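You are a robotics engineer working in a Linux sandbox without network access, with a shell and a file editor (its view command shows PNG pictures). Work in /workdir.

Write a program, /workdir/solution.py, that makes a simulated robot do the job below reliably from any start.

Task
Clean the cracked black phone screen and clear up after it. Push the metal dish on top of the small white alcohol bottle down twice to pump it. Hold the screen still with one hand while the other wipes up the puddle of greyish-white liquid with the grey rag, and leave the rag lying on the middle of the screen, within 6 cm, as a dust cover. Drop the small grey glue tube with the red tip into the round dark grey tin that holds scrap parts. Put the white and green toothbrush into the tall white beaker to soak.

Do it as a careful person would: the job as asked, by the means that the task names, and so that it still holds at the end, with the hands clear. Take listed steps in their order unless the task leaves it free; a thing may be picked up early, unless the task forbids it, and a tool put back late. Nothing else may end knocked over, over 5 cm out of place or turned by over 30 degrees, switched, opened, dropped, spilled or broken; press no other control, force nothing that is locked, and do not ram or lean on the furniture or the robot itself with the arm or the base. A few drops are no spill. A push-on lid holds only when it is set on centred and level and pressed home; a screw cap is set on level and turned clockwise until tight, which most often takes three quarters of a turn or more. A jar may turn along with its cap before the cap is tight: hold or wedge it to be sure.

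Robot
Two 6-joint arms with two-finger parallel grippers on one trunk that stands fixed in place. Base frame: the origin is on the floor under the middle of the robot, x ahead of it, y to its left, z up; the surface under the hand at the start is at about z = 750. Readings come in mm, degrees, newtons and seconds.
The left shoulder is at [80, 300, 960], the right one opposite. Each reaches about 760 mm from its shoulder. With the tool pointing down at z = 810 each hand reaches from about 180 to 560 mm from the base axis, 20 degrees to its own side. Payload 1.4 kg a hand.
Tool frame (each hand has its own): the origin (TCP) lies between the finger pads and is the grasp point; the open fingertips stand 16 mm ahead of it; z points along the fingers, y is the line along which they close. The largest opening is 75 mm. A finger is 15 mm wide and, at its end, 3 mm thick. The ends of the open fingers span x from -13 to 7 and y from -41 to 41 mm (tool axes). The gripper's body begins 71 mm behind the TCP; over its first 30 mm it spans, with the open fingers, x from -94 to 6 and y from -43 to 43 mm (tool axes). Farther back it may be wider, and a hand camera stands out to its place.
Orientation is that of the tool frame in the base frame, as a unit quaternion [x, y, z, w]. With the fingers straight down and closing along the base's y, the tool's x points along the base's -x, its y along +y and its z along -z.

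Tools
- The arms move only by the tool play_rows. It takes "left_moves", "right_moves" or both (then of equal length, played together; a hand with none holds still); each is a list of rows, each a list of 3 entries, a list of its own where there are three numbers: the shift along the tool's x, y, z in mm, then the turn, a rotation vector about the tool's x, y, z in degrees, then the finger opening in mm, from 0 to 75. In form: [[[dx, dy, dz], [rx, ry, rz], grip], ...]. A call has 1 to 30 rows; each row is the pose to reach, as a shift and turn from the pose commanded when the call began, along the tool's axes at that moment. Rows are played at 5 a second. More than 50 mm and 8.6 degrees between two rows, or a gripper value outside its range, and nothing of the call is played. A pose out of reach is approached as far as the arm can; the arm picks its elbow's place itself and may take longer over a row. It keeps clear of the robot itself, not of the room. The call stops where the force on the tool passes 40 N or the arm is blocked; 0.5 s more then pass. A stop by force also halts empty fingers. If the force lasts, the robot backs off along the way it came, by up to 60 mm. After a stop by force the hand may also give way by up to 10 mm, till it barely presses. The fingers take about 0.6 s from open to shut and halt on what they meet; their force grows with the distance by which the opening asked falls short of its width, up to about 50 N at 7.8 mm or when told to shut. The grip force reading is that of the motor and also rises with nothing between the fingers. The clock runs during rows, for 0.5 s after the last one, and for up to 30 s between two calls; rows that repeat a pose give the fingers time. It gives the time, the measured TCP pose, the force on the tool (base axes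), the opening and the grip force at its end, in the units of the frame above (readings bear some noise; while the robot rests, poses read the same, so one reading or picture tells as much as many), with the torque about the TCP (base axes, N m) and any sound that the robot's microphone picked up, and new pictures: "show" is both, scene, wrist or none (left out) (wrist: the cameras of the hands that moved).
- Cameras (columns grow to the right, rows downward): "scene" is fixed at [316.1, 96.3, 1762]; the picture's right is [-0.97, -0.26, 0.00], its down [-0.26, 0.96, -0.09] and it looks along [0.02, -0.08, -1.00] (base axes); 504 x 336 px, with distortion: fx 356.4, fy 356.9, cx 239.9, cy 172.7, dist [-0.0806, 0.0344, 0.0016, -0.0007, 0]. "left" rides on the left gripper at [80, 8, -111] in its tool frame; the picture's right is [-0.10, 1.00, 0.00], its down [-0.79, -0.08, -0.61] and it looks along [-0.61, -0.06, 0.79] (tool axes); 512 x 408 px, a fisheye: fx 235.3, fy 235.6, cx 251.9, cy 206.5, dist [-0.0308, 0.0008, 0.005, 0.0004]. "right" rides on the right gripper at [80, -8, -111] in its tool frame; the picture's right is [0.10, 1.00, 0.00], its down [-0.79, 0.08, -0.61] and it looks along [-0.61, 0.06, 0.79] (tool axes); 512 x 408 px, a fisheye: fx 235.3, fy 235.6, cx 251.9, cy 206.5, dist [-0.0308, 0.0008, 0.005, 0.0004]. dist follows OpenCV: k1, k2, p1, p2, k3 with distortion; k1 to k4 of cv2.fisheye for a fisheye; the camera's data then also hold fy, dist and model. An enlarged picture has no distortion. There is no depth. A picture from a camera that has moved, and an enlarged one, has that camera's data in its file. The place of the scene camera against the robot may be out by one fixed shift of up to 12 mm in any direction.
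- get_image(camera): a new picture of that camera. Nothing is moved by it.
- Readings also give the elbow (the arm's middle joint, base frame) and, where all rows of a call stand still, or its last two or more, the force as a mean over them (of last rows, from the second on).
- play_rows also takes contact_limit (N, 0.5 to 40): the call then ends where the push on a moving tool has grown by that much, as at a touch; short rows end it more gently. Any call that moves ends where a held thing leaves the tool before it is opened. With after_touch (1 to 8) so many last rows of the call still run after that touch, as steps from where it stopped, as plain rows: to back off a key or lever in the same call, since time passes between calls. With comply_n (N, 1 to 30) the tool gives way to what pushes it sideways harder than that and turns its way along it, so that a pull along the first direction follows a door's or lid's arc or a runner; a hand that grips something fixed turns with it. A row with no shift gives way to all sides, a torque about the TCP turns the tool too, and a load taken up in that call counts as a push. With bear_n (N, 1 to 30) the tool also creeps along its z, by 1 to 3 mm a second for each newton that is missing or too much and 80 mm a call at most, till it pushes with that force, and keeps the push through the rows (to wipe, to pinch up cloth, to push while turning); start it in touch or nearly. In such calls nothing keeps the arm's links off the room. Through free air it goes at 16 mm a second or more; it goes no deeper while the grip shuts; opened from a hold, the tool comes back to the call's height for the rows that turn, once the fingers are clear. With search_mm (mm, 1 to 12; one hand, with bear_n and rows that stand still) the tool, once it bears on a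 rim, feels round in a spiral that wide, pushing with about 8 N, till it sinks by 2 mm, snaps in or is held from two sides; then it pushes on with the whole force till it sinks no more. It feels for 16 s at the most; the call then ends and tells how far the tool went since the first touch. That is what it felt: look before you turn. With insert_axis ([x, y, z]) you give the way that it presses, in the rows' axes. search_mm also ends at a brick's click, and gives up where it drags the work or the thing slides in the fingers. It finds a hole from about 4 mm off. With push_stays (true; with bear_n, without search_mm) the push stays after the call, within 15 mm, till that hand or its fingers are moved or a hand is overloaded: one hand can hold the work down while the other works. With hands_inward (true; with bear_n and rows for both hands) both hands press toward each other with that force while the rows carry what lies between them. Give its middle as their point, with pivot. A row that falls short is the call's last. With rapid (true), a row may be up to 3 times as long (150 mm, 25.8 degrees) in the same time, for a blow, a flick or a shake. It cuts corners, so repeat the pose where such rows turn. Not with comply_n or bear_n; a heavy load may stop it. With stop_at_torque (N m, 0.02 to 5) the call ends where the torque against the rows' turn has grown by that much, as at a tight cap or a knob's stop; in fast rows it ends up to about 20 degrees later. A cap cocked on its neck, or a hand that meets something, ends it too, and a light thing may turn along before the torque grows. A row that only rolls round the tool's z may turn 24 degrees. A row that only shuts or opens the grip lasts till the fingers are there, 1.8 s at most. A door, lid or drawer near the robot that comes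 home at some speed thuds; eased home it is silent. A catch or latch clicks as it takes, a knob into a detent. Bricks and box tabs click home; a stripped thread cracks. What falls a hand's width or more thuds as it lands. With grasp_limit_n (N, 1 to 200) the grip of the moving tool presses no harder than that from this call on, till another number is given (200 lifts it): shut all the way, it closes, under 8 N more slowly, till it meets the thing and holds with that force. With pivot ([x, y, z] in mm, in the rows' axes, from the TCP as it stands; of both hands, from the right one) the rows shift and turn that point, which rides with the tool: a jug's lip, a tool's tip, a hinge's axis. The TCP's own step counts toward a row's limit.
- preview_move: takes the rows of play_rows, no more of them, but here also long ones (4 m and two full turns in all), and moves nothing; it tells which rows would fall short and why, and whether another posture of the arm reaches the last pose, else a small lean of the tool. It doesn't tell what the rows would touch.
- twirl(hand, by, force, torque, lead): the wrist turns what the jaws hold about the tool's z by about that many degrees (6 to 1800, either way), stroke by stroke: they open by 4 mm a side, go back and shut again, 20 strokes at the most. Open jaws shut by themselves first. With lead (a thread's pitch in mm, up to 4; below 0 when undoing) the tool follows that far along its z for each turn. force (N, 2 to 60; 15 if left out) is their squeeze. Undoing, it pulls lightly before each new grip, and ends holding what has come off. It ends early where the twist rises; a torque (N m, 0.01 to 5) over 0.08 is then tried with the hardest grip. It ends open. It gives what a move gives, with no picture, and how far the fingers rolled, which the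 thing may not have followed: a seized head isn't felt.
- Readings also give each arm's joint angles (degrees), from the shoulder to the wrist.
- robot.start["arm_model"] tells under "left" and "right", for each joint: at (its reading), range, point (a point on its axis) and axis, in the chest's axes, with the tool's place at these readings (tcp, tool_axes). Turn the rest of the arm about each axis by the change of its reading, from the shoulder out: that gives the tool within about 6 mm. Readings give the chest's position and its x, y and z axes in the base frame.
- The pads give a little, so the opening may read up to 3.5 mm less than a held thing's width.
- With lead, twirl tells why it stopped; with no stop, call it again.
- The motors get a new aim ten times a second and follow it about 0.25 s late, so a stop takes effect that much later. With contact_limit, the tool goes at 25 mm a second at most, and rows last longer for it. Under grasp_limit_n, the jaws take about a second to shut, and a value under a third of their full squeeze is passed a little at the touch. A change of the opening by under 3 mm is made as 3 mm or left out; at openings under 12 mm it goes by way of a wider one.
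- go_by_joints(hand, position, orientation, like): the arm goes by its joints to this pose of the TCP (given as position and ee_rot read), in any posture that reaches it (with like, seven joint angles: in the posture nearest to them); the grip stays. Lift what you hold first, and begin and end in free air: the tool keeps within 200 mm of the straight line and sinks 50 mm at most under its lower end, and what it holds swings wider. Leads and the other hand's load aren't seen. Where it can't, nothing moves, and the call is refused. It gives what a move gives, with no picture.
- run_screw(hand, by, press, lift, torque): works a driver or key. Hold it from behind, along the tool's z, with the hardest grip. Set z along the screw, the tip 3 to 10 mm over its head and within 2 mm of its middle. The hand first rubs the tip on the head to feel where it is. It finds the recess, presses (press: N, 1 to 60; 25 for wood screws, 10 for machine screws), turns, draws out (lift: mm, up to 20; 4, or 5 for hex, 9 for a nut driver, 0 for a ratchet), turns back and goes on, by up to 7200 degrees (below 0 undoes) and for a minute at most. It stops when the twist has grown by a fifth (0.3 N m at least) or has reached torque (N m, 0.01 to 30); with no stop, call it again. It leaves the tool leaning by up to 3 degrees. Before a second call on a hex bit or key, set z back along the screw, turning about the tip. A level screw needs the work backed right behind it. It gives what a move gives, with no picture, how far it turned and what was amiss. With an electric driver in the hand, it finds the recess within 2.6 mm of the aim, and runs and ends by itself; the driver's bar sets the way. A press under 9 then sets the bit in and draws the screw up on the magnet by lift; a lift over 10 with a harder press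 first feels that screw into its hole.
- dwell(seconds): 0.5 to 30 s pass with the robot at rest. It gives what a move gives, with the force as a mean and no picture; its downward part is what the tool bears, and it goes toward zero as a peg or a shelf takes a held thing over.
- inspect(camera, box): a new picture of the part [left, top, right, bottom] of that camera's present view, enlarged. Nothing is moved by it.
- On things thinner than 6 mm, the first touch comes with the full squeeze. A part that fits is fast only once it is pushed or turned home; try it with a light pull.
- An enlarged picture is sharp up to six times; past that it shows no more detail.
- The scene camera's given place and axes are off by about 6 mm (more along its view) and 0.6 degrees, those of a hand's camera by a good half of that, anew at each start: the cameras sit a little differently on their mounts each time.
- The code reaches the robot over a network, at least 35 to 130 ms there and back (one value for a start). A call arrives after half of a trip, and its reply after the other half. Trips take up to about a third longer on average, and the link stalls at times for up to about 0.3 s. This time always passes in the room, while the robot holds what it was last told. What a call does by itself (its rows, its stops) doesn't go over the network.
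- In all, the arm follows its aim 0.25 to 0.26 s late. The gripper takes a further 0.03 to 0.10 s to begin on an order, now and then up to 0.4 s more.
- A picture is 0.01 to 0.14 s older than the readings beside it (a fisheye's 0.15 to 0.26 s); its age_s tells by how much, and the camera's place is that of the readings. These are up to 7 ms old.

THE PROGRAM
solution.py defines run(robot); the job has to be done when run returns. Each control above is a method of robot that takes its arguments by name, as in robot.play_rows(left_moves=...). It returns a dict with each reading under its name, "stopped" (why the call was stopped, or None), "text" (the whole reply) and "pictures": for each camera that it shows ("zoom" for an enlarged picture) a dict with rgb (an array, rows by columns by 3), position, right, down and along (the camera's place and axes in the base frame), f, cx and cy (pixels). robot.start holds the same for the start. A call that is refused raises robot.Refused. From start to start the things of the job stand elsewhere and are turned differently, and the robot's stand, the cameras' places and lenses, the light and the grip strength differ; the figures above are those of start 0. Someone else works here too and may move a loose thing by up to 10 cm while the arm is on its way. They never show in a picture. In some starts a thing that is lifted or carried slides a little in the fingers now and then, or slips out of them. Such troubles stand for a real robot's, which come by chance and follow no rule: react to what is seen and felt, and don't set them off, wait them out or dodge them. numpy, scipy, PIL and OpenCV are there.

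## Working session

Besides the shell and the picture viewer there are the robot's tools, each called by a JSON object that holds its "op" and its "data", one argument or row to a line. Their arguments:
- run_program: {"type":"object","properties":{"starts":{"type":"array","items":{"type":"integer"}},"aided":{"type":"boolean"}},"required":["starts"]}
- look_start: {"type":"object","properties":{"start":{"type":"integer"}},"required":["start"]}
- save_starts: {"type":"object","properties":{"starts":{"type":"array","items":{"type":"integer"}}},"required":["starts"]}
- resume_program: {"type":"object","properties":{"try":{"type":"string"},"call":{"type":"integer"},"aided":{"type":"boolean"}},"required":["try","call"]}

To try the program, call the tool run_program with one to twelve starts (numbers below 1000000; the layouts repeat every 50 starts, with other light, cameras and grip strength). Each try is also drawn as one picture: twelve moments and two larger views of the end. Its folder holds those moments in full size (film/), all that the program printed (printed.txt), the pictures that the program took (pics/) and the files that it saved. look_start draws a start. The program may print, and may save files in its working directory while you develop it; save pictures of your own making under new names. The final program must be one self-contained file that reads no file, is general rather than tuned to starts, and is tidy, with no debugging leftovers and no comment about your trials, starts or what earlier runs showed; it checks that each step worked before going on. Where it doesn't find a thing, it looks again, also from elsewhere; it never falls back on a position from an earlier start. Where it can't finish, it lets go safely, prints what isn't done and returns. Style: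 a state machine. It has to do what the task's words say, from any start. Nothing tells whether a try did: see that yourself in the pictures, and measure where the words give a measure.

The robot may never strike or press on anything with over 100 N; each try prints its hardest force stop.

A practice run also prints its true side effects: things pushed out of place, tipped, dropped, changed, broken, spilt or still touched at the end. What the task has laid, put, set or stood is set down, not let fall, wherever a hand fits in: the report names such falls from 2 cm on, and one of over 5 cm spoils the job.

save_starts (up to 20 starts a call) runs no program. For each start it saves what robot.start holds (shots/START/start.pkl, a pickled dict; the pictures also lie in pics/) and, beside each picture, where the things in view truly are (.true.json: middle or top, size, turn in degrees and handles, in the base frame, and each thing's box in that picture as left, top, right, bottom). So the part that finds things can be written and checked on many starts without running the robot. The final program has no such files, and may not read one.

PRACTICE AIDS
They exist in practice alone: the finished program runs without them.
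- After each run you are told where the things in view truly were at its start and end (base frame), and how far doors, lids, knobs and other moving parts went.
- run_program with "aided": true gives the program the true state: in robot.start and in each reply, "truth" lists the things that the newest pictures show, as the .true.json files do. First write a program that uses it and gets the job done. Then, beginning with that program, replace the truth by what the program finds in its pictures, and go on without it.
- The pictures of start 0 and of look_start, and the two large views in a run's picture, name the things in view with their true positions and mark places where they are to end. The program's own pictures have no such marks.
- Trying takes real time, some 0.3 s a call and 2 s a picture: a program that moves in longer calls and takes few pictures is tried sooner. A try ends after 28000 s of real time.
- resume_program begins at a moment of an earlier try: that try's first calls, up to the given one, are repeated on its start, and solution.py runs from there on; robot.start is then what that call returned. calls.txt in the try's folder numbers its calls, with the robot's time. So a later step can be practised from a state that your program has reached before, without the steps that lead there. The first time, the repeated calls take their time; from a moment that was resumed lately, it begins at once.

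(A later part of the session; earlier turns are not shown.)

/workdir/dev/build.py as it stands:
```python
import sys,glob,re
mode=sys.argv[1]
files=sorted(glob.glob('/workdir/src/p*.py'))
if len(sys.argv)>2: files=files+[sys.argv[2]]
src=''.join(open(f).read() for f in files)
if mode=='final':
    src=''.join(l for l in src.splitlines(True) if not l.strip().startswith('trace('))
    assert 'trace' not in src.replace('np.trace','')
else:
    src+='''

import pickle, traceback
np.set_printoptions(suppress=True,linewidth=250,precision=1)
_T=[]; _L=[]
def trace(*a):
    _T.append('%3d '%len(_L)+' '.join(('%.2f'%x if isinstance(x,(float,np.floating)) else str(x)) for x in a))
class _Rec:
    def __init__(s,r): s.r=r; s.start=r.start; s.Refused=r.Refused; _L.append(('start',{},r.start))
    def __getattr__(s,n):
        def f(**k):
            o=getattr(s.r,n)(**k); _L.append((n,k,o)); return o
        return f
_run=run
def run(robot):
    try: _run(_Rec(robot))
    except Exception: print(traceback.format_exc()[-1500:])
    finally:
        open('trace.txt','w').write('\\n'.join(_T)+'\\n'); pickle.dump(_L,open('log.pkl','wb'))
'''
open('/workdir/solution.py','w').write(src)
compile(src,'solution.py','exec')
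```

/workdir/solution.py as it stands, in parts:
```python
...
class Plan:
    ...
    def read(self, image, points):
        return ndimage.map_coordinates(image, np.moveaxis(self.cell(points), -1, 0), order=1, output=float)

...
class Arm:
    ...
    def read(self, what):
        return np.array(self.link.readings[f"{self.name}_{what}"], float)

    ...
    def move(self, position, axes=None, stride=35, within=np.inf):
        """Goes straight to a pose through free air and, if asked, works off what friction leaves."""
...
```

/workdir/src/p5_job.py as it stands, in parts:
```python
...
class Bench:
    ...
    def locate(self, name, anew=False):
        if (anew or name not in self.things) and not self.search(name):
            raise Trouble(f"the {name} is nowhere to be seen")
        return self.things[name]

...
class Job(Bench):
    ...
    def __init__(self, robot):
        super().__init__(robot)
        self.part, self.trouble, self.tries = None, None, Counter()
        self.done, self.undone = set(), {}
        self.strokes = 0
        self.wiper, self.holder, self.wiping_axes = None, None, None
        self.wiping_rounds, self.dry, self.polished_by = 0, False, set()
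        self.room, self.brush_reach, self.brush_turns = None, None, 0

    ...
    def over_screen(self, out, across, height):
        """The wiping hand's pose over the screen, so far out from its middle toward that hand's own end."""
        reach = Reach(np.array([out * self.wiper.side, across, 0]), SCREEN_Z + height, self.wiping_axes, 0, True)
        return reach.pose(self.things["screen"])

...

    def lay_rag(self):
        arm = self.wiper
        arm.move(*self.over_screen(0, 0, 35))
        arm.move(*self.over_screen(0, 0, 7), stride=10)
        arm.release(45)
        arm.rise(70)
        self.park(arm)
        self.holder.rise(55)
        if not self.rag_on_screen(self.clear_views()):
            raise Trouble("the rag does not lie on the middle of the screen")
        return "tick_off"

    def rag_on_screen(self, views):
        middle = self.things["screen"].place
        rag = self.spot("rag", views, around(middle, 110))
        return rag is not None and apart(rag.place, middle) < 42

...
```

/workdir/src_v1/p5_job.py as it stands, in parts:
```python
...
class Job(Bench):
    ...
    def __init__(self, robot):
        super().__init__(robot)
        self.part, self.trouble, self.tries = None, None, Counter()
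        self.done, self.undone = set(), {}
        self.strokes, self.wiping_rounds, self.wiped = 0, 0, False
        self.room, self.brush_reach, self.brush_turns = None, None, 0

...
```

View /workdir/view/g1.png

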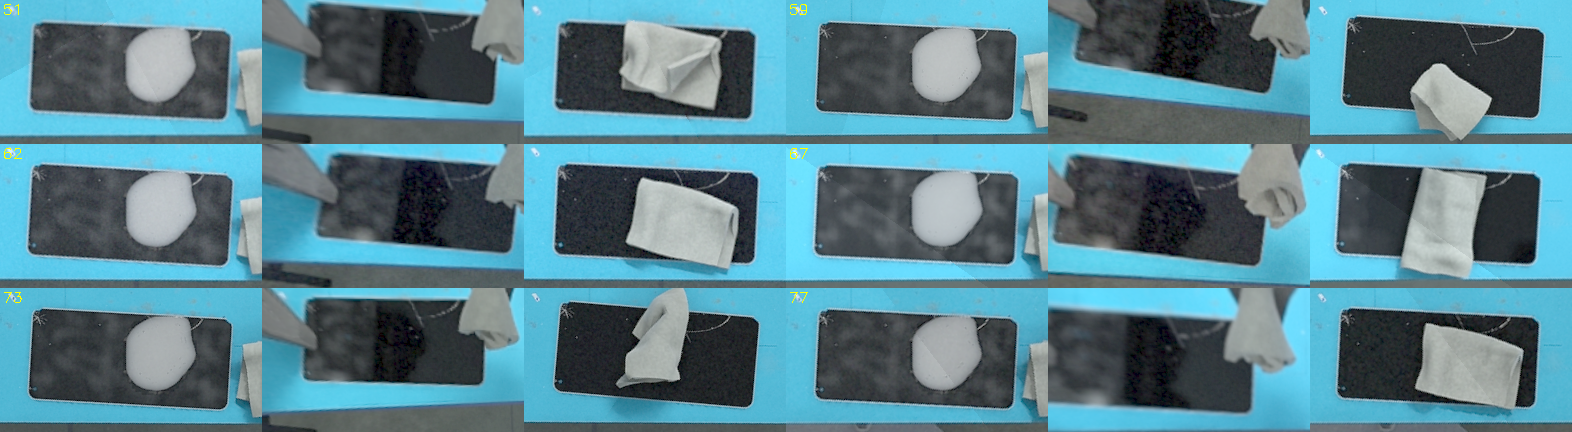

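```bash
cd /workdir; python3 - <<'E'
p='src/p5_job.py'; s=open(p).read()
def rep(a,b,n=1):
    global s
    assert s.count(a)==n,(a,s.count(a))
    s=s.replace(a,b)
rep('''    def lay_rag(self):
        arm = self.wiper
        arm.move(*self.over_screen(0, 0, 35))
        arm.move(*self.over_screen(0, 0, 7), stride=10)
''','''    def lay_rag(self):
        """The rag may flop open as it is let go, so it is set down a little away from the bench's edge."""
        arm = self.wiper
        arm.move(*self.over_screen(0, -6, 35))
        arm.move(*self.over_screen(0, -6, 7), stride=10)
''')
rep('''        middle = self.things["screen"].place
''','''        middle = self.locate("screen").place
''')
s=s.replace("self.dry","self.wiped")
open(p,'w').write(s)
E
cd dev; python3 build.py final; cp ../solution.py ../final_v2.py; awk 'length>120' ../solution.py; python3 -m pyflakes ../solution.py 2>&1 | head; grep -n -i -E "trace|start [0-9]|debug|pickle|open\(" ../solution.py; diff ../final_v1.py ../solution.py | grep -c '^[<>]'; sed -n '/^class Job/,/# -- the tube/p' ../solution.py
```

```text
python3.13: No module named pyflakes
303:    for chart, reach, tolerances in stages[0 if np.trace(expected[:3, :3]) > 40 else 1:]:
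178
class Job(Bench):
    """The state machine: each state is a method that does one step, checks it and names the next state.

    The job falls into parts, listed by their first states. After trouble the hands are freed and the part
    begins again."""

    TRIES = 4
    PARTS = {"survey": "look over the bench", "pump": "pump the alcohol bottle twice",
             "clean_screen": "wipe up the puddle", "change_hands": "polish the end of the screen that was held",
             "cover_screen": "leave the rag on the middle of the screen",
             "take_tube": "drop the glue tube into the tin", "take_brush": "put the toothbrush into the beaker",
             "review": "clear the hands and check the bench"}
    HANDLED = {"pump": "dish", "clean_screen": "rag", "change_hands": "rag", "cover_screen": "rag",
               "take_tube": "tube", "take_brush": "brush"}

    def __init__(self, robot):
        super().__init__(robot)
        self.part, self.trouble, self.tries = None, None, Counter()
        self.done, self.undone = set(), {}
        self.strokes = 0
        self.wiper, self.holder, self.wiping_axes = None, None, None
        self.wiping_rounds, self.wiped, self.polished_by = 0, False, set()
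        self.room, self.brush_reach, self.brush_turns = None, None, 0

    def work(self):
        state = "choose"
        while state != "end":
            try:
                state = getattr(self, state)()
            except Exception as trouble:
                state, self.trouble = "recover", trouble
        for part, reason in self.undone.items():
            print(f"Not done: {self.PARTS[part]} ({reason}).")
        if not self.undone:
            print("The job is done.")

    def choose(self):
        """Begins the first part that is neither done nor given up."""
        for part in self.PARTS:
            if part not in self.done and part not in self.undone:
                if self.tries[part] < self.TRIES and "survey" not in self.undone:
                    self.part = part
                    self.tries[part] += 1
                    return part
                self.undone[part] = self.trouble
        return "end"

    def tick_off(self):
        self.done.add(self.part)
        return "choose"

    def recover(self):
        for arm, step in itertools.product((self.right, self.left), (self.let_go, self.park)):
            with suppress(Exception):
                step(arm)
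        self.things.pop(self.HANDLED.get(self.part), None)
        if isinstance(self.trouble, Hindered) and self.aimed:
            self.shunned.append(self.aimed)
        return "choose"

    def let_go(self, arm):
        """Lifts a hand off the work and sets down what it still holds."""
        if arm.opening() < 1.5:
            arm.load = NOTHING
        if arm.tips()[2] < BEAKER_TOP + 30:
            with suppress(Trouble):
                arm.rise(45)
        if len(arm.load):
            self.put_back(arm)

    def survey(self):
        self.make_charts()
        self.locate("beaker")
        return "tick_off"

    # -- the pump

    def pump(self):
        arm = self.left if self.plan_pump(self.left, self.locate("dish")) else self.right
        reach = self.close_in(arm, "dish", partial(self.plan_pump, arm), 75, 44, beside="beaker")
        dish = self.things["dish"]
        while self.strokes < 2:
            arm.move(*reach.pose(dish, DISH_STROKE + 8), stride=12)
            arm.play(arm.path(*reach.pose(dish), 5), push=-6 * UP)
            depth = DISH_TOP - arm.tips()[2]
            if depth < DISH_STROKE + 1:
                with suppress(Trouble):  # a stop here only tells that the dish is home
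                    arm.play(arm.path(*reach.pose(dish), 5), push=-7.5 * UP)
                depth = max(depth, DISH_TOP - arm.tips()[2])
            if not 2 < depth < DISH_STROKE + 13 or apart(arm.tips(), dish.place) > DISH_RADIUS:
                raise Trouble("the fingers did not press the dish home")
            self.strokes += 1
            arm.rise(45)
        return "tick_off"

    # -- the screen

    def clean_screen(self):
        self.wiper, self.holder = self.right, self.left
        return "take_rag"

    def change_hands(self):
        """The left hand polishes the end that it held, while the right one holds the other end."""
        self.wiper, self.holder = self.left, self.right
        return "take_rag"

    def cover_screen(self):
        """The rag is taken up once more only if the wiping has not left it in its place."""
        return "tick_off" if self.rag_on_screen(self.clear_views()) else "clean_screen"

    def take_rag(self):
        arm = self.wiper
        self.wiping_axes = self.plan_wipe(arm, self.locate("screen"))
        reach = self.close_in(arm, "rag", partial(self.plan_rag, arm), 75, 38)
        arm.move(*reach.pose(self.things.pop("rag")), stride=10, within=4)
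        position, axes = arm.pose()
        arm.grasp(position + box_points([-32, 32], [-22, 22], [-8, 24]) @ axes.T, 200, 30)
        self.travel(arm, *self.over_screen(125, 0, 60))
        return "hold_screen"

    def hold_screen(self):
        arm = self.holder
        reach = self.close_in(arm, "screen", partial(self.plan_hold, arm), 70, 25)
        screen = self.things["screen"]
        arm.move(*reach.pose(screen, 5), stride=8)
        arm.play(arm.path(*reach.pose(screen), 2), push=-8 * UP)
        arm.look(self.charts)
        self.check_hold()
        self.travel(self.wiper, *self.over_screen(110, 0, 60))
        return "choose_rub"

    def check_hold(self):
        tips = self.holder.tips()
        on_it = np.all(np.abs(self.things["screen"].local(tips)) < SCREEN_HALF - 4) and abs(tips[2] - SCREEN_Z) < 7
        if not on_it or self.holder.read("wrist_force")[2] < 3:
            raise Trouble(f"the {self.holder.name} hand does not hold the screen down")

    def over_screen(self, out, across, height):
        """The wiping hand's pose over the screen, so far out from its middle toward that hand's own end."""
        reach = Reach(np.array([out * self.wiper.side, across, 0]), SCREEN_Z + height, self.wiping_axes, 0, True)
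        return reach.pose(self.things["screen"])

    def scrub(self, first, last, across):
        """Rubs twice to and fro along one lane of the screen."""
        arm = self.wiper
        self.check_hold()
        arm.move(*self.over_screen(first, across, 28))
        arm.move(*self.over_screen(first, across, 8), stride=10)
        arm.bear(2, [arm.joints()] * 4)
        height = arm.tips()[2] - SCREEN_Z
        shares = (1 - np.cos(np.pi * np.arange(1, 29) / 7)) / 2
        arm.bear(2, [arm.aim(*self.over_screen(first + (last - first) * share, across, height)) for share in shares])
        arm.rise(32)
        arm.check_load()

    def choose_rub(self):
        if len(self.puddle):
            return "wipe"
        if self.wiper not in self.polished_by:
            return "polish"
        return "lay_rag" if self.wiped else "check_dry"

    def wipe(self):
        """Scrubs in lanes wherever liquid shows.

        The rag is set down at the wetter end, since it trails in a stroke and pushes the last drops ahead of it."""
        wet = self.puddle * [self.wiper.side, 1]
        low, high = np.percentile(wet, [1, 99], axis=0)
        ends = np.clip(high[0] + 8, 25, 66), np.clip(low[0] - 10, -22, 20)
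        far, near = np.clip([low[1], high[1]], -23, 23)
        for across in np.linspace(far, near, int((near - far) / 17) + 2):
            self.scrub(*(ends if np.median(wet[:, 0]) > 10 else ends[::-1]), across)
        self.puddle = self.puddle[:0]
        self.wiping_rounds += 1
        return "choose_rub"

    def polish(self):
        """Rubs the last film and the smudges off the wiping hand's half of the screen.

        The strokes aim beyond the screen's end and a little nearer, since the soft wrist gives way in them."""
        for across in np.linspace(31, -21, 4):
            self.scrub(-18, 106, across)
        self.polished_by.add(self.wiper)
        return "choose_rub"

    def check_dry(self):
        """With the rag drawn aside, both hands' cameras tell whether another round of wiping is needed."""
        self.wiper.move(*self.over_screen(110, 0, 60))
        views = [arm.look(self.charts) for arm in (self.left, self.right)]
        self.right.hide_in(views[0])
        self.left.hide_in(views[1])
        wet = wet_spots([[view] for view in views], self.things["screen"])
        wet = wet[wet[:, 0] * self.wiper.side > -35]
        if len(wet) < 8:
            self.wiped = True
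        elif self.wiping_rounds < self.TRIES:
            self.puddle = wet
        else:
            self.wiped, self.undone[self.part] = True, "some liquid still shows on the screen"
        return "choose_rub"

    def lay_rag(self):
        """The rag may flop open as it is let go, so it is set down a little away from the bench's edge."""
        arm = self.wiper
        arm.move(*self.over_screen(0, -6, 35))
        arm.move(*self.over_screen(0, -6, 7), stride=10)
        arm.release(45)
        arm.rise(70)
        self.park(arm)
        self.holder.rise(55)
        if not self.rag_on_screen(self.clear_views()):
            raise Trouble("the rag does not lie on the middle of the screen")
        return "tick_off"

    def rag_on_screen(self, views):
        middle = self.locate("screen").place
        rag = self.spot("rag", views, around(middle, 110))
        return rag is not None and apart(rag.place, middle) < 42

    # -- the tube
```

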